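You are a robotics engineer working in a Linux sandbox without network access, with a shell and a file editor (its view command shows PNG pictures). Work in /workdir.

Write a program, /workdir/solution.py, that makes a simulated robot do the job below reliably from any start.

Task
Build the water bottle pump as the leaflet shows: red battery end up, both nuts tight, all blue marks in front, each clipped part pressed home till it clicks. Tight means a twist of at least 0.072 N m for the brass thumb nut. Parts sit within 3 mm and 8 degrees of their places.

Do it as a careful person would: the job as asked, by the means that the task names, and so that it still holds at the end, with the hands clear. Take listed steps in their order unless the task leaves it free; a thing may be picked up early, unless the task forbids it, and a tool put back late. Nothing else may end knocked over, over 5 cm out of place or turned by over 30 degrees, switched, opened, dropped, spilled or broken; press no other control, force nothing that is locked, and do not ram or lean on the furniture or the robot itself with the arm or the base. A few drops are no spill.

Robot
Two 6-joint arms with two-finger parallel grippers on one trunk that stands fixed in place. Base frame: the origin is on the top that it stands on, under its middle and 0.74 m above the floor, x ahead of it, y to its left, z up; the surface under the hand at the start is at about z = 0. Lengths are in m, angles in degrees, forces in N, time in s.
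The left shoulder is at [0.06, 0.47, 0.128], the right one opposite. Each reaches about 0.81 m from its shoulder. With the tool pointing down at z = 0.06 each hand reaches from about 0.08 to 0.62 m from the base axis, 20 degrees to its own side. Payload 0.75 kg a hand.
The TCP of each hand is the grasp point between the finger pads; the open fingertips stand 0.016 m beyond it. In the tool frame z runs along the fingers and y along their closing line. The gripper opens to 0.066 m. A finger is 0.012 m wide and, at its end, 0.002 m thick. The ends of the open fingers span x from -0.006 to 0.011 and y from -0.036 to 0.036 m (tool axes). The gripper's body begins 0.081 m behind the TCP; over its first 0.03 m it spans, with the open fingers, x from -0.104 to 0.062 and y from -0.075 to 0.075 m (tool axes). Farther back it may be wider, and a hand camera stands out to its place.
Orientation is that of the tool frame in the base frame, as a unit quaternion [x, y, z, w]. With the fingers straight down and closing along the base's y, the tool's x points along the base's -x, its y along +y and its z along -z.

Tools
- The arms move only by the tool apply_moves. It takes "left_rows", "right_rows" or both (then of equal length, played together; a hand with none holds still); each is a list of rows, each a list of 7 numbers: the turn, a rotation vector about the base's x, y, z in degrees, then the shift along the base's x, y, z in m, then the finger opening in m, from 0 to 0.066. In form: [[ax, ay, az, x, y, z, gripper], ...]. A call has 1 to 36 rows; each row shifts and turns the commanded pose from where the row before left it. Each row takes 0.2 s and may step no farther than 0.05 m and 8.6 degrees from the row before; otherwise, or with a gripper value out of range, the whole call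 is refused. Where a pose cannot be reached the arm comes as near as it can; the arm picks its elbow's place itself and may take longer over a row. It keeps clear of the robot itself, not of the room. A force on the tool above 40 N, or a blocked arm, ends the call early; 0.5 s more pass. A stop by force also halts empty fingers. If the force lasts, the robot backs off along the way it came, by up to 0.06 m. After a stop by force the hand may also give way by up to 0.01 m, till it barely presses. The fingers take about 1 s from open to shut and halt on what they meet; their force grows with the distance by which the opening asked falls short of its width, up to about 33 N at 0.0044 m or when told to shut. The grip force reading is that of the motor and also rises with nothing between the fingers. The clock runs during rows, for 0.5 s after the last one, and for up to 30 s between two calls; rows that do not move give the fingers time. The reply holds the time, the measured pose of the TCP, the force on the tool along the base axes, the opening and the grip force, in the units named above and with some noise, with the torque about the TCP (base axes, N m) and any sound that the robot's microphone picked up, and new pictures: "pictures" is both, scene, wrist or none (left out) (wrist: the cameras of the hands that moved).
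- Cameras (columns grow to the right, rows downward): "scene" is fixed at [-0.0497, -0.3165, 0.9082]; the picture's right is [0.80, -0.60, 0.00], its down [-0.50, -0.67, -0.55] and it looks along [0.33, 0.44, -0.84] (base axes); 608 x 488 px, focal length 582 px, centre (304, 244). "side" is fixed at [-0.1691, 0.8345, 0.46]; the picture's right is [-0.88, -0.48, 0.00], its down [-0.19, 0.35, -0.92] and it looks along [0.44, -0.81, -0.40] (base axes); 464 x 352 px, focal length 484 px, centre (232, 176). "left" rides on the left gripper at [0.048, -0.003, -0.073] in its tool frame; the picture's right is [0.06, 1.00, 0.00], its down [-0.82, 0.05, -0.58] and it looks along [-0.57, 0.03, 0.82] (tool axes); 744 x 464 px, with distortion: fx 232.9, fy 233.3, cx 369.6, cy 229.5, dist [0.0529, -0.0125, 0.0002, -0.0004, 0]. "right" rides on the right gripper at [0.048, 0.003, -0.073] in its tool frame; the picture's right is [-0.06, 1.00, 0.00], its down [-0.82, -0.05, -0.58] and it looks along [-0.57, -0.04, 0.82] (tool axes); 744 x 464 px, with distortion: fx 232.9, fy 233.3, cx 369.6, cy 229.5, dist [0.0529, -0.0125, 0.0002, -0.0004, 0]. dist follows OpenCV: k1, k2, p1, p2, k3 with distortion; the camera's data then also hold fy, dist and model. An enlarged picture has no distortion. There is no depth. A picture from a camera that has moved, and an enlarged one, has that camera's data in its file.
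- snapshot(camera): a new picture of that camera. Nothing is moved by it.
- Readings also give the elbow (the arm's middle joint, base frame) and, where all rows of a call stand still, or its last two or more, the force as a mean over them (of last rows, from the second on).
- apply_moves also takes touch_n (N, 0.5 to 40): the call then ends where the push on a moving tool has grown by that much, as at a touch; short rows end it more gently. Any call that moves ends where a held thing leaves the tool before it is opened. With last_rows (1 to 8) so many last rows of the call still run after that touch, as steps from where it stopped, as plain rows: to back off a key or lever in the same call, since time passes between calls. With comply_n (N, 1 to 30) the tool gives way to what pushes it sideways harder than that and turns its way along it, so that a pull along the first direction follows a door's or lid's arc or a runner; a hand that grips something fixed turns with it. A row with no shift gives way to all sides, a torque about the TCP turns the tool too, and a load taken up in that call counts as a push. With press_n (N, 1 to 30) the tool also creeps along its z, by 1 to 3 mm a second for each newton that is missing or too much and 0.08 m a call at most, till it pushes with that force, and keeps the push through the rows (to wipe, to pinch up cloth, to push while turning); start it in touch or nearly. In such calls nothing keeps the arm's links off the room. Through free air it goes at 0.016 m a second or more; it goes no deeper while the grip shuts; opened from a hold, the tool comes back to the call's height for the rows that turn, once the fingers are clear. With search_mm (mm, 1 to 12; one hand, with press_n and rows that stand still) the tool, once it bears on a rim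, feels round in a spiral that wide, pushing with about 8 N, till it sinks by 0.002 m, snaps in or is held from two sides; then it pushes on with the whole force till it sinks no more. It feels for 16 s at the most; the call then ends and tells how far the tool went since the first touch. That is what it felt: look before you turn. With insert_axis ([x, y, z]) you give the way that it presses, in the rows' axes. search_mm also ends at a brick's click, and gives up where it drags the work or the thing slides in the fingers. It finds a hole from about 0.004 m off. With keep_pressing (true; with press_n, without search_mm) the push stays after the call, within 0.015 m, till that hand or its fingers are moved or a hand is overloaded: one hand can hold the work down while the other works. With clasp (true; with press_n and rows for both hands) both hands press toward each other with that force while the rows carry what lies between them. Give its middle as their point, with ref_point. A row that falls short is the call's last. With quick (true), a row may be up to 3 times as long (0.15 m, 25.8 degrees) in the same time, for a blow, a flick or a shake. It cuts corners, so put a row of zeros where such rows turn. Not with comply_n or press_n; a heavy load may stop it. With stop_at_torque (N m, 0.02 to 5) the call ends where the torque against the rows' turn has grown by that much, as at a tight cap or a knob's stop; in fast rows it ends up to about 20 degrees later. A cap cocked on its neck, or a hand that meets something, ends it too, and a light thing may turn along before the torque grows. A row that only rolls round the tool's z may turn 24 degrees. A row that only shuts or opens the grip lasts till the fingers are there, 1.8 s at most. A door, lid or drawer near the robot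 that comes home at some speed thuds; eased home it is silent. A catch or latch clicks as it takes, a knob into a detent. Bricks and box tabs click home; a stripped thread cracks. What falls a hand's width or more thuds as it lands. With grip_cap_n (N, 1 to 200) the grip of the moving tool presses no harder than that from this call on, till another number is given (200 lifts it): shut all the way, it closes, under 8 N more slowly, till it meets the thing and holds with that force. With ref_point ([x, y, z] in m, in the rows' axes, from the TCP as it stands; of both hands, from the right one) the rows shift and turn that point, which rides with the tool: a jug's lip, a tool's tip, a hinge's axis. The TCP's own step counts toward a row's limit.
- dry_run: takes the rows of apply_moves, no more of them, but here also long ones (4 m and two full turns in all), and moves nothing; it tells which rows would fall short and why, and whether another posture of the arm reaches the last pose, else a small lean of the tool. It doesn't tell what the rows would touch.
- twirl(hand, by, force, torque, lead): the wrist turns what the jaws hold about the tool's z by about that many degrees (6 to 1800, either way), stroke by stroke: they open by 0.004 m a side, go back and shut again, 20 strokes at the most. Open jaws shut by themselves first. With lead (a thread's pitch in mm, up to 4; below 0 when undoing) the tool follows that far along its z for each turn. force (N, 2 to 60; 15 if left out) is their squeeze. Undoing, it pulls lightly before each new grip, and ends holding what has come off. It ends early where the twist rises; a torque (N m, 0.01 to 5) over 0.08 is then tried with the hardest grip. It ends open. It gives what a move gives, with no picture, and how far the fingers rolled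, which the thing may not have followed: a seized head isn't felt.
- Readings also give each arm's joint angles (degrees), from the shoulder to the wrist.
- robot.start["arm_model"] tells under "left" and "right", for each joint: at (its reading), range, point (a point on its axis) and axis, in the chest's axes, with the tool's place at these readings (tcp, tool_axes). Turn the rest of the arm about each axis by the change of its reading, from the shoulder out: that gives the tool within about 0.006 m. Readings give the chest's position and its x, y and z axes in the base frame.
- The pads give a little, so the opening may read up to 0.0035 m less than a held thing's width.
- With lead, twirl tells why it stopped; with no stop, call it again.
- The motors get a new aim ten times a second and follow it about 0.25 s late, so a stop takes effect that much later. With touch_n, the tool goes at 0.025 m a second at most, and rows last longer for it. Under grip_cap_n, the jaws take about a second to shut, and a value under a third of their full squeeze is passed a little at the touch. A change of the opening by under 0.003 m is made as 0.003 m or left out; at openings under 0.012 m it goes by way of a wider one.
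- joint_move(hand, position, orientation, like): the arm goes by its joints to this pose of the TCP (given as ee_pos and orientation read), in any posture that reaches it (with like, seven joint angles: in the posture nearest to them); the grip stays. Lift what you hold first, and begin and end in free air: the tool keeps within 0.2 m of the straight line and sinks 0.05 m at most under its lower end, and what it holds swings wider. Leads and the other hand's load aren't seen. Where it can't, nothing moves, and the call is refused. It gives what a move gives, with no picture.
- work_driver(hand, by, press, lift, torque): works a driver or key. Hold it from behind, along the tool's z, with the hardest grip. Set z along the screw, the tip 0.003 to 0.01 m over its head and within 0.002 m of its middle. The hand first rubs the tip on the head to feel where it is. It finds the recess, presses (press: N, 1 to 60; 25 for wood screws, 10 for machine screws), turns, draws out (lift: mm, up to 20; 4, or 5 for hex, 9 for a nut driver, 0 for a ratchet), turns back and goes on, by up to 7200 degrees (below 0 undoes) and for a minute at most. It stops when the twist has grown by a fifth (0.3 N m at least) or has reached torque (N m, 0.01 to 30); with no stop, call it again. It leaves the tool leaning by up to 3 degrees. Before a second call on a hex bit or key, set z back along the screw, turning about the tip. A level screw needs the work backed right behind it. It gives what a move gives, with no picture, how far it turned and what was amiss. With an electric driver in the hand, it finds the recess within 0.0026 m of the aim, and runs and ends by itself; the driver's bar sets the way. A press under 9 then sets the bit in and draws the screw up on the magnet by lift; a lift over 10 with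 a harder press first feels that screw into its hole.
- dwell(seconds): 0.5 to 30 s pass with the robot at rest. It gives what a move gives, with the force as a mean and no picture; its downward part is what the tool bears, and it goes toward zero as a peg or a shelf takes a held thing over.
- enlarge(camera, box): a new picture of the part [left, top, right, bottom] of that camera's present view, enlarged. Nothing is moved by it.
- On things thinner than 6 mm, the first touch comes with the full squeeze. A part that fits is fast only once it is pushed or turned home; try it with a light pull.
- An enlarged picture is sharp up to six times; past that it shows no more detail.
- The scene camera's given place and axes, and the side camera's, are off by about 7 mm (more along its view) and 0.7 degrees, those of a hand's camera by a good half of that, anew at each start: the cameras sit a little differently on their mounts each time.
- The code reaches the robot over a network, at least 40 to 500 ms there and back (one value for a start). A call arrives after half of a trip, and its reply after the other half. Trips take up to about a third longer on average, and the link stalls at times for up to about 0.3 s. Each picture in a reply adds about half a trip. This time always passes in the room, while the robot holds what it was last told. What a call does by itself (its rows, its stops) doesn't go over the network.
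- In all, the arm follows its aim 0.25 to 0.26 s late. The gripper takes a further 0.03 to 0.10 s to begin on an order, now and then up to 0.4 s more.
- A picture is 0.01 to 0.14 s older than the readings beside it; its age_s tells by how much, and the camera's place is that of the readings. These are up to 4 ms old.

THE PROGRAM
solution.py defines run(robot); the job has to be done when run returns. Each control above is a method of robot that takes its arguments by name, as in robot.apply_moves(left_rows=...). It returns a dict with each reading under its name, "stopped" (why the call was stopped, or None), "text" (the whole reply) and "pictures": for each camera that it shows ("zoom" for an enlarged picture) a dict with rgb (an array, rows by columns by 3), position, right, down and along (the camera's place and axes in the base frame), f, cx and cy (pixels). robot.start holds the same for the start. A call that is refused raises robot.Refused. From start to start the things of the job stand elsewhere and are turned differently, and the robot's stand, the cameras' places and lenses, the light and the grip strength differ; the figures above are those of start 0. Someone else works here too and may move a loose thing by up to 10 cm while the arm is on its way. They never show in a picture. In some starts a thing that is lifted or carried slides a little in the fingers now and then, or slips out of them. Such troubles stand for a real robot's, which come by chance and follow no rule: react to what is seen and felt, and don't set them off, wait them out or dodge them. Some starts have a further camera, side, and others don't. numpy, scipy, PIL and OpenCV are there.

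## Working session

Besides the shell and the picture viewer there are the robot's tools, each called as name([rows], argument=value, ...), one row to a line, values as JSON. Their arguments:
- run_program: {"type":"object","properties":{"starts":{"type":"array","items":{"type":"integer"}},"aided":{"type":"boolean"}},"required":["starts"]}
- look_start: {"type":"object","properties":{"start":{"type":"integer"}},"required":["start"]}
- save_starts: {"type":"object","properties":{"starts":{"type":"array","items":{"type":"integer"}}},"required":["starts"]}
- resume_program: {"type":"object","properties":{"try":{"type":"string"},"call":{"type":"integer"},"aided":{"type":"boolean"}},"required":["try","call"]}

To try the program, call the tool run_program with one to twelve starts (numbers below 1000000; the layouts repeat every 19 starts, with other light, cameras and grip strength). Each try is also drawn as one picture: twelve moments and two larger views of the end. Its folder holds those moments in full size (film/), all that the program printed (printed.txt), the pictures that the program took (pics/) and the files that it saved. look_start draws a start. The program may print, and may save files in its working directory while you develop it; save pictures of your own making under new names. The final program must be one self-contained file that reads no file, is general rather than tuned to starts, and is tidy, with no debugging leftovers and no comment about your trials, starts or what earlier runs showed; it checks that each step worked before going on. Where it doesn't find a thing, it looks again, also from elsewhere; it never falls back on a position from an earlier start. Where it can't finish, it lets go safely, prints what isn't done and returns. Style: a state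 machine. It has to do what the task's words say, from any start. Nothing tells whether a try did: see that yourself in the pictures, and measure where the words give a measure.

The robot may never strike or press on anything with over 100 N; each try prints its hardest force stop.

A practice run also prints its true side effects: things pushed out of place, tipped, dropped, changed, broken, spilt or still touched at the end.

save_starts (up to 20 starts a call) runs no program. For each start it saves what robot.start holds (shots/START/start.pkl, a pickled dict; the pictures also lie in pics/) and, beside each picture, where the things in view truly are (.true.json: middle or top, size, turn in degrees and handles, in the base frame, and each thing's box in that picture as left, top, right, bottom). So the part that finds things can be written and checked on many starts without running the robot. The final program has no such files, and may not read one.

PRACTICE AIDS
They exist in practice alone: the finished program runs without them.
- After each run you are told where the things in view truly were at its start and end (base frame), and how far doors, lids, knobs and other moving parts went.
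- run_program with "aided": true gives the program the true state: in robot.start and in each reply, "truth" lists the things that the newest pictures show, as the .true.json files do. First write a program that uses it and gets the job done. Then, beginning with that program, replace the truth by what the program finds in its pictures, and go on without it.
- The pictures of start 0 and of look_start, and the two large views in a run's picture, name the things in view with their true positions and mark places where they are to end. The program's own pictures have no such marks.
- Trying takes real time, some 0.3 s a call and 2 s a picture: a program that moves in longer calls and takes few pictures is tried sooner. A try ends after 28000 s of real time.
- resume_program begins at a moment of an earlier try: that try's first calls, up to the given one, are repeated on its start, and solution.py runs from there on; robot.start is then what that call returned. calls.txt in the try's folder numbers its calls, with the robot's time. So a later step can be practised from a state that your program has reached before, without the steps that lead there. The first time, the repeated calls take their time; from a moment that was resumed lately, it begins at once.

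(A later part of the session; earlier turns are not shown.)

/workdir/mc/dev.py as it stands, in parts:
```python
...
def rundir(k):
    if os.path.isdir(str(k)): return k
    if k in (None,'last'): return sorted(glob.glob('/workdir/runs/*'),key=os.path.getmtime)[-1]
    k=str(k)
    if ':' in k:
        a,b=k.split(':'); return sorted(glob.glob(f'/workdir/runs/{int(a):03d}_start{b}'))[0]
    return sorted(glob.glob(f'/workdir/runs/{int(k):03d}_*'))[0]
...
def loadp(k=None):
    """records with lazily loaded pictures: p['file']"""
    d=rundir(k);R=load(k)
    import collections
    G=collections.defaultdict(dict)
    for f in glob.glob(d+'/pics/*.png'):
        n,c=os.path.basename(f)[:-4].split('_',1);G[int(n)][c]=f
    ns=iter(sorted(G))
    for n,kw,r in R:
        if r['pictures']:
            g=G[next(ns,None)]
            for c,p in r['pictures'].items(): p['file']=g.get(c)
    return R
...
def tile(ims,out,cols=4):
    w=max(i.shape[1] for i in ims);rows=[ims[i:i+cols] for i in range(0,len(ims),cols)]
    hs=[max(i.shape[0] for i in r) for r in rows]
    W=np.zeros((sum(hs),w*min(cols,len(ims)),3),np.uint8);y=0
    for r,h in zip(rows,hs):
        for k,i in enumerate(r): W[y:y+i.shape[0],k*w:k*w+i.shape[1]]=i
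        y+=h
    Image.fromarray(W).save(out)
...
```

run_program(starts=[178,179,180,181,182,183,184,185,186,187,188,189])

```text
start 178: the program ran to its end; ended at 1942 s after 910 calls; force stops 0; side effects: none; picture: runs/056_start178/film.png
truly, at the start (base frame, m): red valve middle [0.404, 0.315, 0.017], turned 127.0 degrees; blue battery middle [0.29, 0.137, 0.042], turned -116.0 degrees; white spacer middle [0.31, 0.25, 0.043], turned -90.0 degrees; white spacer middle [0.31, 0.31, 0.043], turned -90.0 degrees; green circuit board middle [0.395, 0.25, 0.027], turned -90.0 degrees; blue lamp ring middle [0.323, -0.301, 0.004], turned 163.0 degrees; pump head middle [0.244, 0.074, 0.02], turned -178.0 degrees; pump motor middle [0.259, 0.244, 0.021], turned -21.0 degrees; brass thumb nut middle [0.24, -0.015, 0.014], turned -90.0 degrees; brass thumb nut middle [0.224, -0.076, 0.014], turned -135.0 degrees; black pump shell middle [0.456, 0.117, 0.038], turned -76.0 degrees; grey pump lid middle [0.32, -0.05, 0.022], turned -90.0 degrees; silver key middle [0.198, -0.15, 0.017], turned -23.0 degrees; steel spout middle [0.468, -0.162, 0.01], turned -102.0 degrees; pump base middle [0.345, 0.085, 0.067], turned -90.0 degrees; pump parts board middle [0.325, 0.085, 0.026], turned -90.0 degrees
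truly, at the end (base frame, m): red valve middle [0.343, 0.095, 0.057], turned 112.0 degrees; blue battery middle [0.343, 0.069, 0.082], turned -167.0 degrees; white spacer middle [0.343, 0.118, 0.082], turned -138.0 degrees; white spacer middle [0.342, 0.05, 0.082], turned -154.0 degrees; green circuit board middle [0.342, 0.084, 0.121], turned -91.0 degrees; blue lamp ring middle [0.342, 0.068, 0.153], turned 58.0 degrees; pump head middle [0.343, 0.096, 0.066], turned 92.0 degrees; pump motor middle [0.343, 0.096, 0.092], turned 78.0 degrees; brass thumb nut middle [0.344, 0.119, 0.123], turned 160.0 degrees; brass thumb nut middle [0.343, 0.051, 0.123], turned 16.0 degrees; black pump shell middle [0.343, 0.085, 0.09], turned -92.0 degrees; grey pump lid middle [0.343, 0.085, 0.145], turned -92.0 degrees; silver key middle [0.343, 0.069, 0.16], turned 79.0 degrees; steel spout middle [0.345, 0.144, 0.177], turned -92.0 degrees; tea towel middle [0.291, 0.532, 0.02], its own corners [[0.404, 0.457, 0.029], [0.404, 0.606, 0.005], [0.19, 0.606, 0.005], [0.182, 0.461, 0.024]], 25% lying open; white towel tub middle [0.293, 0.53, 0.025], turned -90.0 degrees

start 179: the program ran to its end; ended at 2169 s after 1000 calls; force stops 0; side effects: none; picture: runs/056_start179/film.png
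truly, at the start (base frame, m): red valve middle [0.338, 0.347, 0.017], turned 169.0 degrees; blue battery middle [0.31, 0.185, 0.042], turned -90.0 degrees; white spacer middle [0.31, 0.25, 0.043], turned -90.0 degrees; white spacer middle [0.31, 0.31, 0.043], turned -90.0 degrees; green circuit board middle [0.395, 0.25, 0.027], turned -90.0 degrees; blue lamp ring middle [0.329, -0.284, 0.004], turned -116.0 degrees; pump head middle [0.212, 0.357, 0.02], turned -80.0 degrees; pump motor middle [0.263, 0.163, 0.021], turned 134.0 degrees; brass thumb nut middle [0.24, -0.015, 0.014], turned -90.0 degrees; brass thumb nut middle [0.229, -0.092, 0.014], turned -170.0 degrees; black pump shell middle [0.442, 0.078, 0.038], turned 85.0 degrees; grey pump lid middle [0.32, -0.05, 0.022], turned -90.0 degrees; silver key middle [0.199, -0.136, 0.017], turned 47.0 degrees; steel spout middle [0.442, -0.095, 0.016], turned -150.0 degrees; tea towel middle [0.291, 0.532, 0.02], its own corners [[0.404, 0.457, 0.029], [0.404, 0.606, 0.005], [0.19, 0.606, 0.005], [0.182, 0.461, 0.024]], 25% lying open; white towel tub middle [0.293, 0.53, 0.025], turned -90.0 degrees
truly, at the end (base frame, m): red valve middle [0.345, 0.096, 0.057], turned 46.0 degrees; blue battery middle [0.345, 0.07, 0.082], turned 46.0 degrees; white spacer middle [0.345, 0.119, 0.082], turned -137.0 degrees; white spacer middle [0.345, 0.051, 0.082], turned -153.0 degrees; green circuit board middle [0.344, 0.086, 0.121], turned -91.0 degrees; blue lamp ring middle [0.345, 0.07, 0.153], turned 153.0 degrees; pump head middle [0.345, 0.096, 0.066], turned 40.0 degrees; pump motor middle [0.345, 0.096, 0.092], turned 77.0 degrees; brass thumb nut middle [0.345, 0.051, 0.123], turned 120.0 degrees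; brass thumb nut middle [0.346, 0.119, 0.123], turned -172.0 degrees; black pump shell middle [0.345, 0.085, 0.09], turned -93.0 degrees; grey pump lid middle [0.345, 0.085, 0.145], turned -92.0 degrees; silver key middle [0.345, 0.069, 0.16], turned 60.0 degrees; steel spout middle [0.347, 0.144, 0.177], turned -92.0 degrees; tea towel middle [0.291, 0.532, 0.02], its own corners [[0.404, 0.457, 0.029], [0.404, 0.606, 0.005], [0.19, 0.606, 0.005], [0.182, 0.461, 0.024]], 25% lying open; white towel tub middle [0.293, 0.53, 0.025], turned -90.0 degrees

start 180: the program ran to its end; ended at 1839 s after 886 calls; force stops 0; side effects: none; picture: runs/056_start180/film.png
truly, at the start (base frame, m): red valve middle [0.177, 0.25, 0.008], turned -149.0 degrees; blue battery middle [0.321, 0.109, 0.042], turned 141.0 degrees; white spacer middle [0.31, 0.2, 0.043], turned -90.0 degrees; white spacer middle [0.31, 0.26, 0.043], turned -90.0 degrees; green circuit board middle [0.395, 0.2, 0.027], turned -90.0 degrees; blue lamp ring middle [0.331, -0.219, 0.013], turned -88.0 degrees; pump head middle [0.261, 0.005, 0.02], turned 125.0 degrees; pump motor middle [0.364, 0.132, 0.021], turned 130.0 degrees; brass thumb nut middle [0.24, -0.065, 0.014], turned -90.0 degrees; brass thumb nut middle [0.25, -0.166, 0.014], turned -103.0 degrees; black pump shell middle [0.446, -0.096, 0.038], turned -176.0 degrees; grey pump lid middle [0.329, -0.1, 0.022], turned -94.0 degrees; silver key middle [0.315, -0.297, 0.008], turned 66.0 degrees; steel spout middle [0.481, -0.177, 0.011], turned 131.0 degrees; pump base middle [0.345, 0.035, 0.067], turned -90.0 degrees; pump parts board middle [0.325, 0.035, 0.026], turned -90.0 degrees
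truly, at the end (base frame, m): red valve middle [0.345, 0.045, 0.057], turned 121.0 degrees; blue battery middle [0.345, 0.019, 0.082], turned -68.0 degrees; white spacer middle [0.343, 0.069, 0.082], turned -137.0 degrees; white spacer middle [0.346, 0.0, 0.082], turned -35.0 degrees; green circuit board middle [0.344, 0.035, 0.121], turned -88.0 degrees; blue lamp ring middle [0.345, 0.019, 0.153], turned 16.0 degrees; pump head middle [0.345, 0.045, 0.066], turned 51.0 degrees; pump motor middle [0.345, 0.045, 0.092], turned 101.0 degrees; brass thumb nut middle [0.344, 0.068, 0.123], turned 20.0 degrees; brass thumb nut middle [0.346, 0.0, 0.123], turned -131.0 degrees; black pump shell middle [0.345, 0.034, 0.09], turned -90.0 degrees; grey pump lid middle [0.345, 0.034, 0.145], turned -90.0 degrees; silver key middle [0.345, 0.018, 0.16], turned -117.0 degrees; steel spout middle [0.345, 0.093, 0.177], turned -90.0 degrees; tea towel middle [0.291, 0.482, 0.02], its own corners [[0.404, 0.407, 0.029], [0.404, 0.556, 0.005], [0.19, 0.556, 0.005], [0.182, 0.411, 0.024]], 25% lying open; white towel tub middle [0.293, 0.48, 0.025], turned -90.0 degrees

start 181: the program ran to its end; ended at 1826 s after 1012 calls; force stops 0; side effects: none; picture: runs/056_start181/film.png
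truly, at the start (base frame, m): red valve middle [0.343, 0.157, 0.017], turned 37.0 degrees; blue battery middle [0.31, 0.185, 0.042], turned -90.0 degrees; white spacer middle [0.31, 0.25, 0.043], turned -90.0 degrees; white spacer middle [0.31, 0.31, 0.043], turned -90.0 degrees; green circuit board middle [0.395, 0.25, 0.027], turned -90.0 degrees; blue lamp ring middle [0.102, -0.135, 0.004], turned 158.0 degrees; pump head middle [0.302, 0.38, 0.02], turned 173.0 degrees; pump motor middle [0.257, 0.386, 0.021], turned 13.0 degrees; brass thumb nut middle [0.258, 0.003, 0.014], turned -179.0 degrees; brass thumb nut middle [0.239, -0.124, 0.014], turned -177.0 degrees; black pump shell middle [0.42, -0.071, 0.038], turned 25.0 degrees; grey pump lid middle [0.32, -0.05, 0.022], turned -90.0 degrees; silver key middle [0.277, -0.15, 0.017], turned 124.0 degrees; steel spout middle [0.382, -0.186, 0.016], turned 142.0 degrees; pump base middle [0.345, 0.085, 0.067], turned -90.0 degrees; pump parts board middle [0.325, 0.085, 0.026], turned -90.0 degrees
truly, at the end (base frame, m): red valve middle [0.346, 0.096, 0.057], turned -8.0 degrees; blue battery middle [0.345, 0.07, 0.082], turned 166.0 degrees; white spacer middle [0.345, 0.119, 0.083], turned 46.0 degrees; white spacer middle [0.346, 0.052, 0.083], turned -153.0 degrees; green circuit board middle [0.345, 0.084, 0.122], turned -90.0 degrees; blue lamp ring middle [0.346, 0.07, 0.153], turned -158.0 degrees; pump head middle [0.345, 0.096, 0.066], turned -67.0 degrees; pump motor middle [0.345, 0.096, 0.092], turned 81.0 degrees; brass thumb nut middle [0.345, 0.051, 0.123], turned 13.0 degrees; brass thumb nut middle [0.345, 0.119, 0.123], turned 25.0 degrees; black pump shell middle [0.345, 0.085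, 0.09], turned -90.0 degrees; grey pump lid middle [0.345, 0.085, 0.145], turned -90.0 degrees; silver key middle [0.345, 0.069, 0.16], turned 65.0 degrees; steel spout middle [0.345, 0.144, 0.177], turned -89.0 degrees; tea towel middle [0.291, 0.532, 0.02], its own corners [[0.404, 0.457, 0.029], [0.404, 0.606, 0.005], [0.19, 0.606, 0.005], [0.182, 0.461, 0.024]], 25% lying open; white towel tub middle [0.293, 0.53, 0.025], turned -90.0 degrees

start 182: the program ran to its end; ended at 1960 s after 971 calls; force stops 0; side effects: none; picture: runs/056_start182/film.png
truly, at the start (base frame, m): red valve middle [0.272, 0.296, 0.017], turned 65.0 degrees; blue battery middle [0.31, 0.185, 0.042], turned -90.0 degrees; white spacer middle [0.31, 0.25, 0.043], turned -90.0 degrees; white spacer middle [0.31, 0.31, 0.043], turned -90.0 degrees; green circuit board middle [0.395, 0.25, 0.027], turned -90.0 degrees; blue lamp ring middle [0.28, -0.158, 0.013], turned -55.0 degrees; pump head middle [0.481, 0.248, 0.013], turned 90.0 degrees; pump motor middle [0.407, 0.359, 0.021], turned -65.0 degrees; brass thumb nut middle [0.24, -0.015, 0.014], turned -90.0 degrees; brass thumb nut middle [0.225, -0.123, 0.014], turned 25.0 degrees; black pump shell middle [0.458, 0.132, 0.038], turned -118.0 degrees; grey pump lid middle [0.124, -0.117, 0.013], turned 133.0 degrees; silver key middle [0.306, -0.243, 0.008], turned 65.0 degrees; steel spout middle [0.428, -0.186, 0.015], turned 40.0 degrees; pump base middle [0.345, 0.085, 0.067], turned -90.0 degrees; tea towel middle [0.291, 0.532, 0.02], its own corners [[0.404, 0.457, 0.029], [0.404, 0.606, 0.005], [0.19, 0.606, 0.005], [0.182, 0.461, 0.024]], 25% lying open
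truly, at the end (base frame, m): red valve middle [0.346, 0.095, 0.057], turned 139.0 degrees; blue battery middle [0.345, 0.069, 0.082], turned 42.0 degrees; white spacer middle [0.346, 0.118, 0.082], turned 46.0 degrees; white spacer middle [0.344, 0.051, 0.082], turned -158.0 degrees; green circuit board middle [0.345, 0.085, 0.121], turned -92.0 degrees; blue lamp ring middle [0.345, 0.069, 0.153], turned -119.0 degrees; pump head middle [0.345, 0.096, 0.066], turned 29.0 degrees; pump motor middle [0.345, 0.096, 0.092], turned 54.0 degrees; brass thumb nut middle [0.346, 0.119, 0.123], turned 157.0 degrees; brass thumb nut middle [0.345, 0.051, 0.123], turned -18.0 degrees; black pump shell middle [0.345, 0.085, 0.09], turned -92.0 degrees; grey pump lid middle [0.345, 0.085, 0.145], turned -92.0 degrees; silver key middle [0.345, 0.069, 0.16], turned -176.0 degrees; steel spout middle [0.348, 0.144, 0.177], turned -92.0 degrees; tea towel middle [0.291, 0.532, 0.02], its own corners [[0.404, 0.457, 0.029], [0.404, 0.606, 0.005], [0.19, 0.606, 0.005], [0.182, 0.461, 0.024]], 25% lying open; white towel tub middle [0.293, 0.53, 0.025], turned -90.0 degrees

start 183: the program ran to its end; ended at 2056 s after 944 calls; force stops 0; side effects: none; picture: runs/056_start183/film.png
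truly, at the start (base frame, m): red valve middle [0.278, 0.197, 0.017], turned -72.0 degrees; blue battery middle [0.31, 0.135, 0.042], turned -90.0 degrees; white spacer middle [0.31, 0.2, 0.043], turned -90.0 degrees; white spacer middle [0.31, 0.26, 0.043], turned -90.0 degrees; green circuit board middle [0.395, 0.2, 0.027], turned -90.0 degrees; blue lamp ring middle [0.118, -0.203, 0.004], turned -168.0 degrees; pump head middle [0.163, 0.354, 0.013], turned -127.0 degrees; pump motor middle [0.208, 0.133, 0.021], turned -57.0 degrees; brass thumb nut middle [0.24, -0.065, 0.014], turned -90.0 degrees; brass thumb nut middle [0.24, -0.12, 0.014], turned -90.0 degrees; black pump shell middle [0.433, -0.13, 0.038], turned -178.0 degrees; grey pump lid middle [0.32, -0.1, 0.022], turned -90.0 degrees; silver key middle [0.321, -0.291, 0.008], turned -176.0 degrees; steel spout middle [0.385, -0.215, 0.016], turned -171.0 degrees; pump base middle [0.345, 0.035, 0.067], turned -90.0 degrees; pump parts board middle [0.325, 0.035, 0.026], turned -90.0 degrees
truly, at the end (base frame, m): red valve middle [0.345, 0.046, 0.057], turned 18.0 degrees; blue battery middle [0.345, 0.02, 0.082], turned -57.0 degrees; white spacer middle [0.345, 0.001, 0.082], turned -27.0 degrees; white spacer middle [0.345, 0.069, 0.082], turned 36.0 degrees; green circuit board middle [0.345, 0.034, 0.121], turned -91.0 degrees; blue lamp ring middle [0.346, 0.019, 0.153], turned 87.0 degrees; pump head middle [0.345, 0.046, 0.066], turned -59.0 degrees; pump motor middle [0.345, 0.046, 0.092], turned 82.0 degrees; brass thumb nut middle [0.345, 0.069, 0.123], turned -70.0 degrees; brass thumb nut middle [0.345, 0.001, 0.123], turned -73.0 degrees; black pump shell middle [0.345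, 0.035, 0.09], turned -92.0 degrees; grey pump lid middle [0.345, 0.035, 0.145], turned -91.0 degrees; silver key middle [0.345, 0.019, 0.16], turned -53.0 degrees; steel spout middle [0.346, 0.094, 0.177], turned -91.0 degrees; tea towel middle [0.291, 0.482, 0.02], its own corners [[0.404, 0.407, 0.029], [0.404, 0.556, 0.005], [0.19, 0.556, 0.005], [0.182, 0.411, 0.024]], 25% lying open; white towel tub middle [0.293, 0.48, 0.025], turned -90.0 degrees

start 184: the program ran to its end; ended at 1855 s after 920 calls; force stops 0; side effects: none; picture: runs/056_start184/film.png
truly, at the start (base frame, m): red valve middle [0.253, 0.326, 0.017], turned -168.0 degrees; blue battery middle [0.291, 0.198, 0.042], turned 102.0 degrees; white spacer middle [0.31, 0.25, 0.043], turned -90.0 degrees; white spacer middle [0.31, 0.31, 0.043], turned -90.0 degrees; green circuit board middle [0.395, 0.25, 0.027], turned -90.0 degrees; blue lamp ring middle [0.349, -0.128, 0.013], turned -88.0 degrees; pump head middle [0.386, 0.337, 0.02], turned 35.0 degrees; pump motor middle [0.366, 0.175, 0.021], turned 150.0 degrees; brass thumb nut middle [0.269, -0.031, 0.014], turned 159.0 degrees; brass thumb nut middle [0.251, -0.122, 0.014], turned -123.0 degrees; black pump shell middle [0.436, -0.029, 0.038], turned -178.0 degrees; grey pump lid middle [0.32, -0.05, 0.022], turned -90.0 degrees; silver key middle [0.196, -0.155, 0.017], turned -171.0 degrees; steel spout middle [0.395, -0.165, 0.038], turned -90.0 degrees; tea towel middle [0.291, 0.532, 0.02], its own corners [[0.404, 0.457, 0.029], [0.404, 0.606, 0.005], [0.19, 0.606, 0.005], [0.182, 0.461, 0.024]], 25% lying open; white towel tub middle [0.293, 0.53, 0.025], turned -90.0 degrees
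truly, at the end (base frame, m): red valve middle [0.345, 0.096, 0.057], turned -123.0 degrees; blue battery middle [0.345, 0.07, 0.082], turned -125.0 degrees; white spacer middle [0.345, 0.051, 0.082], turned -154.0 degrees; white spacer middle [0.346, 0.119, 0.082], turned 21.0 degrees; green circuit board middle [0.345, 0.084, 0.121], turned -91.0 degrees; blue lamp ring middle [0.345, 0.07, 0.153], turned -44.0 degrees; pump head middle [0.345, 0.096, 0.066], turned 143.0 degrees; pump motor middle [0.345, 0.096, 0.092], turned 80.0 degrees; brass thumb nut middle [0.346, 0.119, 0.123], turned -151.0 degrees; brass thumb nut middle [0.345, 0.051, 0.123], turned 58.0 degrees; black pump shell middle [0.345, 0.085, 0.09], turned -91.0 degrees; grey pump lid middle [0.345, 0.085, 0.145], turned -91.0 degrees; silver key middle [0.345, 0.069, 0.16], turned -80.0 degrees; steel spout middle [0.346, 0.144, 0.177], turned -91.0 degrees; tea towel middle [0.291, 0.532, 0.02], its own corners [[0.404, 0.457, 0.029], [0.404, 0.606, 0.005], [0.19, 0.606, 0.005], [0.182, 0.461, 0.024]], 25% lying open; white towel tub middle [0.293, 0.53, 0.025], turned -90.0 degrees

start 185: the program ran to its end; ended at 1680 s after 922 calls; force stops 0; side effects: none; picture: runs/056_start185/film.png
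truly, at the start (base frame, m): red valve middle [0.25, 0.023, 0.017], turned -121.0 degrees; blue battery middle [0.31, 0.185, 0.042], turned -90.0 degrees; white spacer middle [0.31, 0.25, 0.043], turned -90.0 degrees; white spacer middle [0.31, 0.31, 0.043], turned -90.0 degrees; green circuit board middle [0.395, 0.25, 0.027], turned -90.0 degrees; blue lamp ring middle [0.271, -0.158, 0.013], turned -169.0 degrees; pump head middle [0.254, 0.287, 0.02], turned 23.0 degrees; pump motor middle [0.274, 0.091, 0.021], turned -155.0 degrees; brass thumb nut middle [0.24, -0.015, 0.014], turned -90.0 degrees; brass thumb nut middle [0.246, -0.109, 0.014], turned 174.0 degrees; black pump shell middle [0.414, -0.025, 0.038], turned 83.0 degrees; grey pump lid middle [0.32, -0.05, 0.022], turned -90.0 degrees; silver key middle [0.14, -0.152, 0.008], turned -67.0 degrees; steel spout middle [0.44, -0.14, 0.014], turned 134.0 degrees; pump base middle [0.345, 0.085, 0.067], turned -90.0 degrees; pump parts board middle [0.325, 0.085, 0.026], turned -90.0 degrees
truly, at the end (base frame, m): red valve middle [0.345, 0.096, 0.057], turned -14.0 degrees; blue battery middle [0.345, 0.07, 0.082], turned -132.0 degrees; white spacer middle [0.345, 0.119, 0.082], turned 20.0 degrees; white spacer middle [0.345, 0.051, 0.082], turned -154.0 degrees; green circuit board middle [0.345, 0.085, 0.121], turned -90.0 degrees; blue lamp ring middle [0.346, 0.069, 0.153], turned 85.0 degrees; pump head middle [0.345, 0.096, 0.066], turned 170.0 degrees; pump motor middle [0.345, 0.096, 0.092], turned 81.0 degrees; brass thumb nut middle [0.345, 0.119, 0.123], turned -7.0 degrees; brass thumb nut middle [0.345, 0.051, 0.123], turned -114.0 degrees; black pump shell middle [0.345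, 0.085, 0.09], turned -88.0 degrees; grey pump lid middle [0.345, 0.085, 0.145], turned -88.0 degrees; silver key middle [0.346, 0.069, 0.16], turned -60.0 degrees; steel spout middle [0.343, 0.144, 0.177], turned -87.0 degrees; tea towel middle [0.291, 0.532, 0.02], its own corners [[0.404, 0.457, 0.029], [0.404, 0.606, 0.005], [0.19, 0.606, 0.005], [0.182, 0.461, 0.024]], 25% lying open; white towel tub middle [0.293, 0.53, 0.025], turned -90.0 degrees

start 186: the program ran to its end; ended at 2090 s after 1032 calls; force stops 0; side effects: none; picture: runs/056_start186/film.png
truly, at the start (base frame, m): red valve middle [0.294, 0.128, 0.017], turned -22.0 degrees; blue battery middle [0.31, 0.185, 0.042], turned -90.0 degrees; white spacer middle [0.31, 0.25, 0.043], turned -90.0 degrees; white spacer middle [0.31, 0.31, 0.043], turned -90.0 degrees; green circuit board middle [0.395, 0.25, 0.027], turned -90.0 degrees; blue lamp ring middle [0.344, -0.239, 0.009], turned 163.0 degrees; pump head middle [0.177, 0.267, 0.015], turned -84.0 degrees; pump motor middle [0.202, 0.203, 0.021], turned 27.0 degrees; brass thumb nut middle [0.256, -0.041, 0.014], turned -76.0 degrees; brass thumb nut middle [0.247, -0.082, 0.014], turned -60.0 degrees; black pump shell middle [0.381, -0.158, 0.056], turned 177.0 degrees; grey pump lid middle [0.169, -0.069, 0.018], turned 88.0 degrees; silver key middle [0.256, -0.167, 0.016], turned -174.0 degrees; steel spout middle [0.416, 0.094, 0.016], turned 120.0 degrees; pump base middle [0.345, 0.085, 0.067], turned -90.0 degrees; pump parts board middle [0.325, 0.085, 0.026], turned -90.0 degrees
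truly, at the end (base frame, m): red valve middle [0.345, 0.096, 0.058], turned -98.0 degrees; blue battery middle [0.345, 0.069, 0.082], turned -132.0 degrees; white spacer middle [0.345, 0.051, 0.082], turned -151.0 degrees; white spacer middle [0.345, 0.118, 0.082], turned -141.0 degrees; green circuit board middle [0.345, 0.084, 0.121], turned -90.0 degrees; blue lamp ring middle [0.345, 0.069, 0.153], turned -27.0 degrees; pump head middle [0.345, 0.096, 0.066], turned 157.0 degrees; pump motor middle [0.345, 0.096, 0.092], turned -63.0 degrees; brass thumb nut middle [0.345, 0.051, 0.123], turned 90.0 degrees; brass thumb nut middle [0.345, 0.119, 0.123], turned 51.0 degrees; black pump shell middle [0.345, 0.085, 0.09], turned -90.0 degrees; grey pump lid middle [0.345, 0.085, 0.145], turned -90.0 degrees; silver key middle [0.345, 0.069, 0.16], turned -115.0 degrees; steel spout middle [0.344, 0.144, 0.177], turned -89.0 degrees; tea towel middle [0.291, 0.532, 0.02], its own corners [[0.404, 0.457, 0.029], [0.404, 0.606, 0.005], [0.19, 0.606, 0.005], [0.182, 0.461, 0.024]], 25% lying open; white towel tub middle [0.293, 0.53, 0.025], turned -90.0 degrees

start 187: the program ran to its end; ended at 2049 s after 1015 calls; force stops 0; side effects: none; picture: runs/056_start187/film.png
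truly, at the start (base frame, m): red valve middle [0.362, 0.17, 0.017], turned -103.0 degrees; blue battery middle [0.291, 0.173, 0.042], turned 65.0 degrees; white spacer middle [0.31, 0.25, 0.043], turned -90.0 degrees; white spacer middle [0.31, 0.31, 0.043], turned -90.0 degrees; green circuit board middle [0.395, 0.25, 0.027], turned -90.0 degrees; blue lamp ring middle [0.35, -0.227, 0.012], turned -68.0 degrees; pump head middle [0.14, 0.346, 0.011], turned -77.0 degrees; pump motor middle [0.271, 0.116, 0.021], turned 1.0 degrees; brass thumb nut middle [0.264, -0.018, 0.014], turned 3.0 degrees; brass thumb nut middle [0.26, -0.098, 0.014], turned 44.0 degrees; black pump shell middle [0.444, 0.083, 0.038], turned 77.0 degrees; grey pump lid middle [0.32, -0.05, 0.022], turned -90.0 degrees; silver key middle [0.265, -0.136, 0.017], turned -27.0 degrees; steel spout middle [0.469, -0.097, 0.011], turned -99.0 degrees; tea towel middle [0.291, 0.532, 0.02], its own corners [[0.404, 0.457, 0.029], [0.404, 0.606, 0.005], [0.19, 0.606, 0.005], [0.182, 0.461, 0.024]], 25% lying open; white towel tub middle [0.293, 0.53, 0.025], turned -90.0 degrees
truly, at the end (base frame, m): red valve middle [0.346, 0.096, 0.057], turned 137.0 degrees; blue battery middle [0.345, 0.07, 0.082], turned -161.0 degrees; white spacer middle [0.346, 0.119, 0.082], turned 39.0 degrees; white spacer middle [0.345, 0.051, 0.082], turned -160.0 degrees; green circuit board middle [0.345, 0.085, 0.121], turned -90.0 degrees; blue lamp ring middle [0.35, -0.229, 0.011], turned -69.0 degrees; pump head middle [0.345, 0.096, 0.066], turned -98.0 degrees; pump motor middle [0.345, 0.096, 0.092], turned 96.0 degrees; brass thumb nut middle [0.346, 0.119, 0.123], turned 40.0 degrees; black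 pump shell middle [0.345, 0.085, 0.09], turned -91.0 degrees; grey pump lid middle [0.345, 0.085, 0.145], turned -92.0 degrees; silver key middle [0.265, -0.136, 0.017], turned -27.0 degrees; steel spout middle [0.226, -0.002, 0.015], turned 166.0 degrees; tea towel middle [0.291, 0.532, 0.02], its own corners [[0.404, 0.457, 0.029], [0.404, 0.606, 0.005], [0.19, 0.606, 0.005], [0.182, 0.461, 0.024]], 25% lying open; white towel tub middle [0.293, 0.53, 0.025], turned -90.0 degrees; teal vegetable brush middle [0.287, 0.736, 0.012], turned -178.0 degrees
Not finished (the spout has been moved). Not fitted: spout, ring, key

start 188: the program ran to its end; ended at 3299 s after 1469 calls; force stops 0; side effects: wp motor on the floor; picture: runs/056_start188/film.png
truly, at the start (base frame, m): red valve middle [0.446, 0.244, 0.017], turned -175.0 degrees; blue battery middle [0.298, 0.159, 0.042], turned -98.0 degrees; white spacer middle [0.31, 0.2, 0.043], turned -90.0 degrees; white spacer middle [0.31, 0.26, 0.043], turned -90.0 degrees; green circuit board middle [0.395, 0.2, 0.027], turned -90.0 degrees; blue lamp ring middle [0.352, -0.251, 0.013], turned 2.0 degrees; pump head middle [0.364, 0.333, 0.02], turned 57.0 degrees; pump motor middle [0.247, 0.32, 0.021], turned 52.0 degrees; brass thumb nut middle [0.24, -0.065, 0.014], turned -90.0 degrees; brass thumb nut middle [0.24, -0.12, 0.014], turned -90.0 degrees; black pump shell middle [0.448, 0.023, 0.038], turned -126.0 degrees; grey pump lid middle [0.319, -0.087, 0.022], turned 31.0 degrees; silver key middle [0.314, -0.191, 0.017], turned 34.0 degrees; steel spout middle [0.435, -0.09, 0.016], turned -151.0 degrees; pump base middle [0.345, 0.035, 0.067], turned -90.0 degrees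; pump parts board middle [0.325, 0.035, 0.026], turned -90.0 degrees
truly, at the end (base frame, m): red valve middle [0.346, 0.047, 0.057], turned 94.0 degrees; blue battery middle [0.345, 0.02, 0.082], turned -107.0 degrees; white spacer middle [0.31, 0.2, 0.043], turned -90.0 degrees; white spacer middle [0.31, 0.26, 0.043], turned -90.0 degrees; green circuit board middle [0.395, 0.2, 0.027], turned -90.0 degrees; blue lamp ring middle [0.352, -0.251, 0.013], turned 2.0 degrees; pump head middle [0.345, 0.047, 0.066], turned -5.0 degrees; pump motor middle [-0.283, 1.261, -0.728], turned 12.0 degrees; brass thumb nut middle [0.24, -0.065, 0.014], turned -90.0 degrees; brass thumb nut middle [0.24, -0.12, 0.014], turned -90.0 degrees; black pump shell middle [0.448, 0.023, 0.038], turned -126.0 degrees; grey pump lid middle [0.319, -0.087, 0.022], turned 31.0 degrees; silver key middle [0.314, -0.191, 0.017], turned 34.0 degrees; steel spout middle [0.435, -0.09, 0.016], turned -151.0 degrees; tea towel middle [0.291, 0.482, 0.02], its own corners [[0.404, 0.407, 0.029], [0.404, 0.556, 0.005], [0.19, 0.556, 0.005], [0.182, 0.411, 0.024]], 25% lying open; white towel tub middle [0.293, 0.48, 0.025], turned -90.0 degrees
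Not finished (the motor is nowhere to be seen). Not fitted: motor, spacer, spacer, circuit, nut, nut, shell, lid, spout, ring, key

start 189: the program ran to its end; ended at 1810 s after 902 calls; force stops 0; side effects: none; picture: runs/056_start189/film.png
truly, at the start (base frame, m): red valve middle [0.264, 0.114, 0.017], turned -128.0 degrees; blue battery middle [0.31, 0.135, 0.042], turned -90.0 degrees; white spacer middle [0.31, 0.2, 0.043], turned -90.0 degrees; white spacer middle [0.31, 0.26, 0.043], turned -90.0 degrees; green circuit board middle [0.395, 0.2, 0.027], turned -90.0 degrees; blue lamp ring middle [0.316, -0.284, 0.01], turned 106.0 degrees; pump head middle [0.284, 0.051, 0.02], turned 11.0 degrees; pump motor middle [0.195, 0.182, 0.021], turned 28.0 degrees; brass thumb nut middle [0.24, -0.065, 0.014], turned -90.0 degrees; brass thumb nut middle [0.24, -0.12, 0.014], turned -90.0 degrees; black pump shell middle [0.458, -0.015, 0.038], turned 96.0 degrees; grey pump lid middle [0.332, -0.149, 0.022], turned -55.0 degrees; silver key middle [0.204, -0.176, 0.017], turned -95.0 degrees; steel spout middle [0.439, -0.129, 0.016], turned -114.0 degrees; pump base middle [0.345, 0.035, 0.067], turned -90.0 degrees; pump parts board middle [0.325, 0.035, 0.026], turned -90.0 degrees
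truly, at the end (base frame, m): red valve middle [0.345, 0.045, 0.057], turned -41.0 degrees; blue battery middle [0.344, 0.019, 0.082], turned -61.0 degrees; white spacer middle [0.344, 0.001, 0.082], turned -25.0 degrees; white spacer middle [0.346, 0.069, 0.082], turned 112.0 degrees; green circuit board middle [0.345, 0.035, 0.121], turned -93.0 degrees; blue lamp ring middle [0.344, 0.02, 0.153], turned -106.0 degrees; pump head middle [0.345, 0.046, 0.066], turned -63.0 degrees; pump motor middle [0.345, 0.046, 0.092], turned -101.0 degrees; brass thumb nut middle [0.346, 0.069, 0.123], turned -126.0 degrees; brass thumb nut middle [0.344, 0.001, 0.123], turned -114.0 degrees; black pump shell middle [0.345, 0.035, 0.09], turned -93.0 degrees; grey pump lid middle [0.345, 0.035, 0.145], turned -91.0 degrees; silver key middle [0.345, 0.019, 0.16], turned 91.0 degrees; steel spout middle [0.346, 0.094, 0.177], turned -90.0 degrees; tea towel middle [0.291, 0.482, 0.02], its own corners [[0.404, 0.407, 0.029], [0.404, 0.556, 0.005], [0.19, 0.556, 0.005], [0.182, 0.411, 0.024]], 25% lying open; white towel tub middle [0.293, 0.48, 0.025], turned -90.0 degrees
```

```bash
cd /workdir && md5sum solution.py final_solution.py; ls runs/056_start187 runs/056_start188; ls runs/056_start187/pics | wc -l; ls runs/056_start187/pics | tail -8; grep -n -v -e apply_moves -e enlarge runs/056_start187/calls.txt | tr '\n' ';' | cut -c1-2500; echo; grep -n -v -e apply_moves -e enlarge runs/056_start188/calls.txt | head -30 | tr '\n' ';'
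```

```text
5e0c462881055c40f893c371d0b1ec57  solution.py
5e0c462881055c40f893c371d0b1ec57  final_solution.py
runs/056_start187:
calls.txt
film
film.png
pics
printed.txt
solution.py

runs/056_start188:
calls.txt
film
film.png
pics
printed.txt
solution.py
474
990_zoom.json
990_zoom.png
991_zoom.json
991_zoom.png
994_zoom.json
994_zoom.png
998_zoom.json
998_zoom.png
1:1 0.1 s snapshot;2:2 1.9 s joint_move;4:4 5.0 s joint_move;876:876 1753.9 s dwell;878:878 1757.5 s dwell;890:890 1781.3 s dwell;892:892 1785.0 s dwell;904:904 1815.4 s dwell;906:906 1819.0 s dwell;918:918 1842.8 s dwell;920:920 1846.6 s dwell;932:932 1874.0 s dwell;934:934 1877.7 s dwell;946:946 1903.0 s dwell;948:948 1906.7 s dwell;960:960 1930.6 s dwell;961:961 1932.6 s dwell;973:973 1958.0 s dwell;975:975 1961.7 s dwell;987:987 1991.9 s dwell;988:988 1993.9 s dwell;1000:1000 2021.1 s dwell;1002:1002 2024.8 s dwell;

1:1 0.1 s snapshot;2:2 2.0 s joint_move;4:4 5.0 s joint_move;215:215 427.2 s dwell;217:217 430.0 s dwell;239:239 466.8 s dwell;240:240 468.0 s dwell;315:315 622.3 s dwell;316:316 623.4 s dwell;424:424 905.3 s dwell;425:425 906.4 s dwell;587:587 1287.1 s dwell;588:588 1288.2 s dwell;639:639 1385.1 s dwell;640:640 1386.3 s dwell;740:740 1619.3 s dwell;741:741 1620.5 s dwell;879:879 1937.5 s dwell;880:880 1938.6 s dwell;887:887 1954.7 s dwell;888:888 1955.8 s dwell;980:980 2142.0 s dwell;981:981 2143.2 s dwell;1085:1085 2383.5 s dwell;1086:1086 2384.7 s dwell;1197:1197 2647.2 s dwell;1198:1198 2648.5 s dwell;1213:1213 2685.1 s dwell;1214:1214 2686.2 s dwell;1261:1261 2812.7 s dwell;
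```

View /workdir/runs/056_start188/film.png

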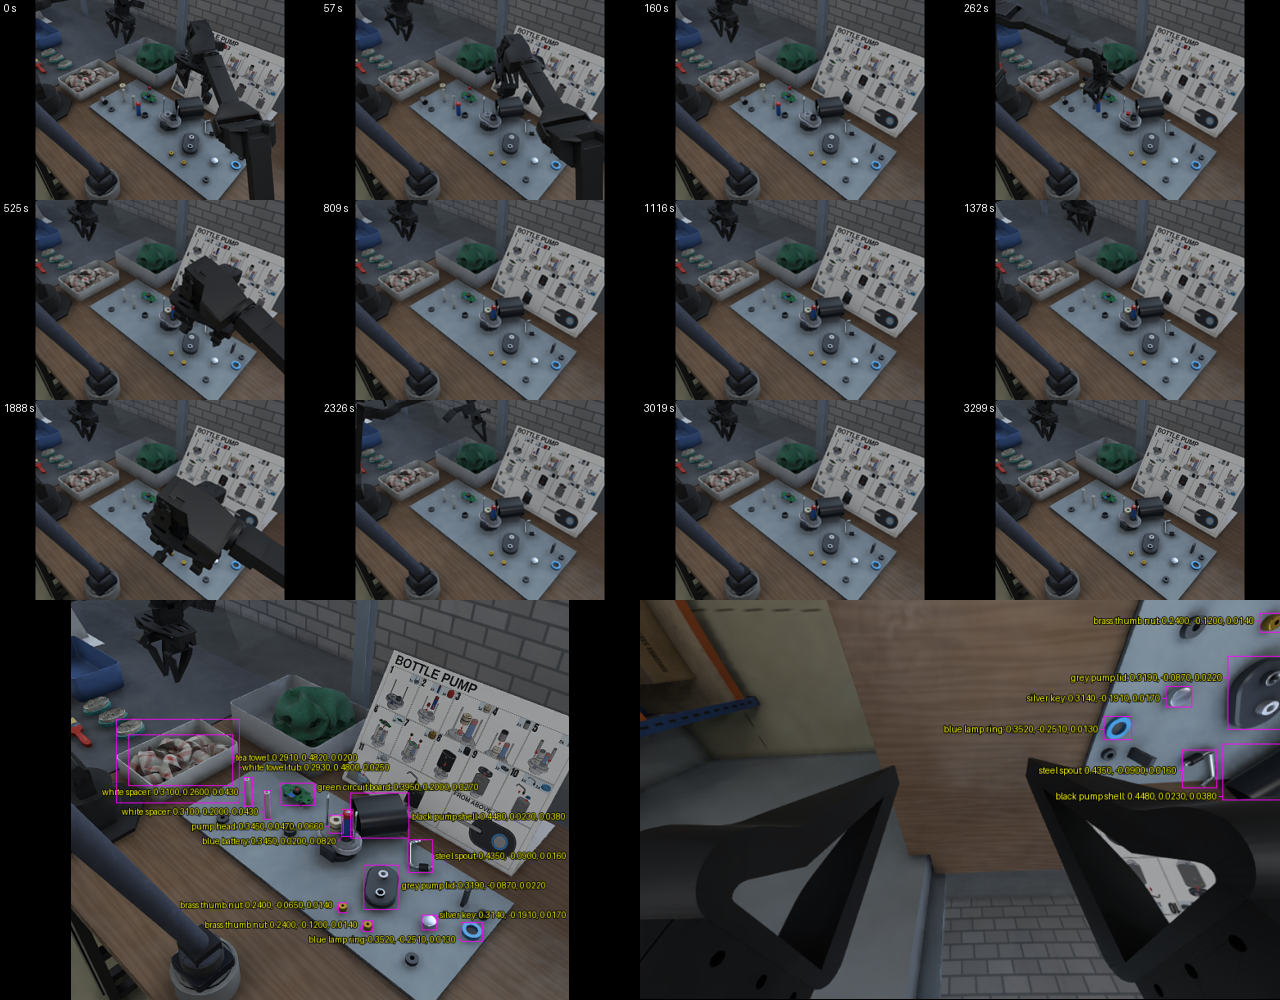

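```bash
cd /workdir && cat > pz.py <<'EOF'
from dev import *
# pz.py RUN:start from to
d=rundir(sys.argv[1]);ims=[]
for f in sorted(glob.glob(d+'/pics/*.png'),key=lambda f:int(os.path.basename(f).split('_')[0])):
    n=int(os.path.basename(f).split('_')[0])
    if int(sys.argv[2])<=n<=int(sys.argv[3]):
        im=np.array(Image.open(f).convert('RGB'));s=340/max(im.shape[:2]);im=cv2.resize((255*(im/255.)**.7).astype(np.uint8),None,fx=s,fy=s,interpolation=cv2.INTER_AREA)
        cv2.putText(im,str(n),(4,14),0,.5,(0,255,255));ims.append(im)
tile(ims,sys.argv[4] if len(sys.argv)>4 else 'v/a.png',5)
EOF
python3 pz.py 56:188 190 240 v/a.png; python3 pz.py 56:187 835 892 v/b.png; sed -n 196,220p runs/056_start188/calls.txt | tr '\n' ';'; echo; sed -n 835,892p runs/056_start187/calls.txt | tr '\n' ';'; grep -h "plan motor" runs/055_start169/log.txt runs/051_start131/log.txt runs/047_start112/log.txt runs/044_start93/log.txt| cut -c1-250
```

```text
196 382.1 s apply_moves;197 383.3 s apply_moves;198 384.7 s apply_moves;199 386.3 s apply_moves;200 388.4 s apply_moves;201 392.4 s apply_moves;202 393.9 s apply_moves;203 394.1 s enlarge;204 400.0 s apply_moves;205 400.2 s enlarge;206 405.3 s apply_moves;207 408.2 s apply_moves;208 408.4 s enlarge;209 413.0 s apply_moves;210 413.2 s enlarge;211 423.3 s apply_moves;212 424.6 s apply_moves;213 425.8 s apply_moves;214 426.0 s enlarge;215 427.2 s dwell;216 428.9 s apply_moves;217 430.0 s dwell;218 432.9 s apply_moves;219 433.1 s enlarge;220 436.3 s apply_moves;
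835 1642.0 s apply_moves;836 1643.5 s apply_moves;837 1644.9 s apply_moves;838 1646.4 s apply_moves;839 1646.7 s enlarge;840 1652.1 s apply_moves;841 1660.3 s apply_moves;842 1662.8 s apply_moves;843 1664.2 s apply_moves;844 1664.4 s enlarge;845 1666.0 s apply_moves;846 1667.1 s apply_moves;847 1668.3 s apply_moves;848 1669.4 s apply_moves;849 1670.5 s apply_moves;850 1671.8 s apply_moves;851 1673.4 s apply_moves;852 1675.6 s apply_moves;853 1675.8 s enlarge;854 1680.3 s apply_moves;855 1680.5 s enlarge;856 1714.8 s apply_moves;857 1720.2 s apply_moves;858 1721.5 s apply_moves;859 1721.8 s enlarge;860 1723.2 s apply_moves;861 1724.6 s apply_moves;862 1725.7 s apply_moves;863 1726.8 s apply_moves;864 1728.3 s apply_moves;865 1729.9 s apply_moves;866 1730.1 s enlarge;867 1735.8 s apply_moves;868 1740.2 s apply_moves;869 1740.4 s enlarge;870 1744.0 s apply_moves;871 1744.2 s enlarge;872 1744.6 s enlarge;873 1751.0 s apply_moves;874 1752.3 s apply_moves;875 1752.5 s enlarge;876 1753.9 s dwell;877 1755.6 s apply_moves;878 1757.5 s dwell;879 1757.8 s enlarge;880 1762.6 s apply_moves;881 1764.8 s apply_moves;882 1768.7 s apply_moves;883 1769.0 s enlarge;884 1772.5 s apply_moves;885 1772.7 s enlarge;886 1773.0 s enlarge;887 1778.4 s apply_moves;888 1779.7 s apply_moves;889 1780.0 s enlarge;890 1781.3 s dwell;891 1783.1 s apply_moves;892 1785.0 s dwell;[228 515s cpu36] plan motor 2.387 l(25,30 t45@76 x@-104 p45 c0.0 o7.0) l(35,5 t45@-90 x@-90 p45 c0.0 o3.0)
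[239 534s cpu37] plan motor 1.417 held l(35,5 t46@-90 x@-90 p46 c0 o3.0)
[220 462s cpu36] plan motor 2.191 l(26,31 t45@74 x@-106 p45 c0.0 o7.0) l(36,5 t45@-90 x@-90 p45 c0.0 o3.0)
[231 484s cpu37] plan motor 1.387 held l(36,5 t45@-90 x@-90 p45 c0 o3.0)
[225 455s cpu42] plan motor 2.357 l(25,30 t45@76 x@-104 p45 c0.0 o7.0) l(35,4 t45@-89 x@-89 p45 c0.0 o3.0)
[236 471s cpu42] plan motor 1.373 held l(35,4 t45@-89 x@-90 p45 c0 o3.0)
[223 420s cpu33] plan motor 2.022 l(23,31 t44@76 x@-102 p45 c0.0 o7.0) l(34,5 t45@-89 x@-89 p45 c0.0 o3.0)
[233 433s cpu34] plan motor 1.412 held l(34,5 t45@-89 x@-88 p45 c0 o3.0)
```

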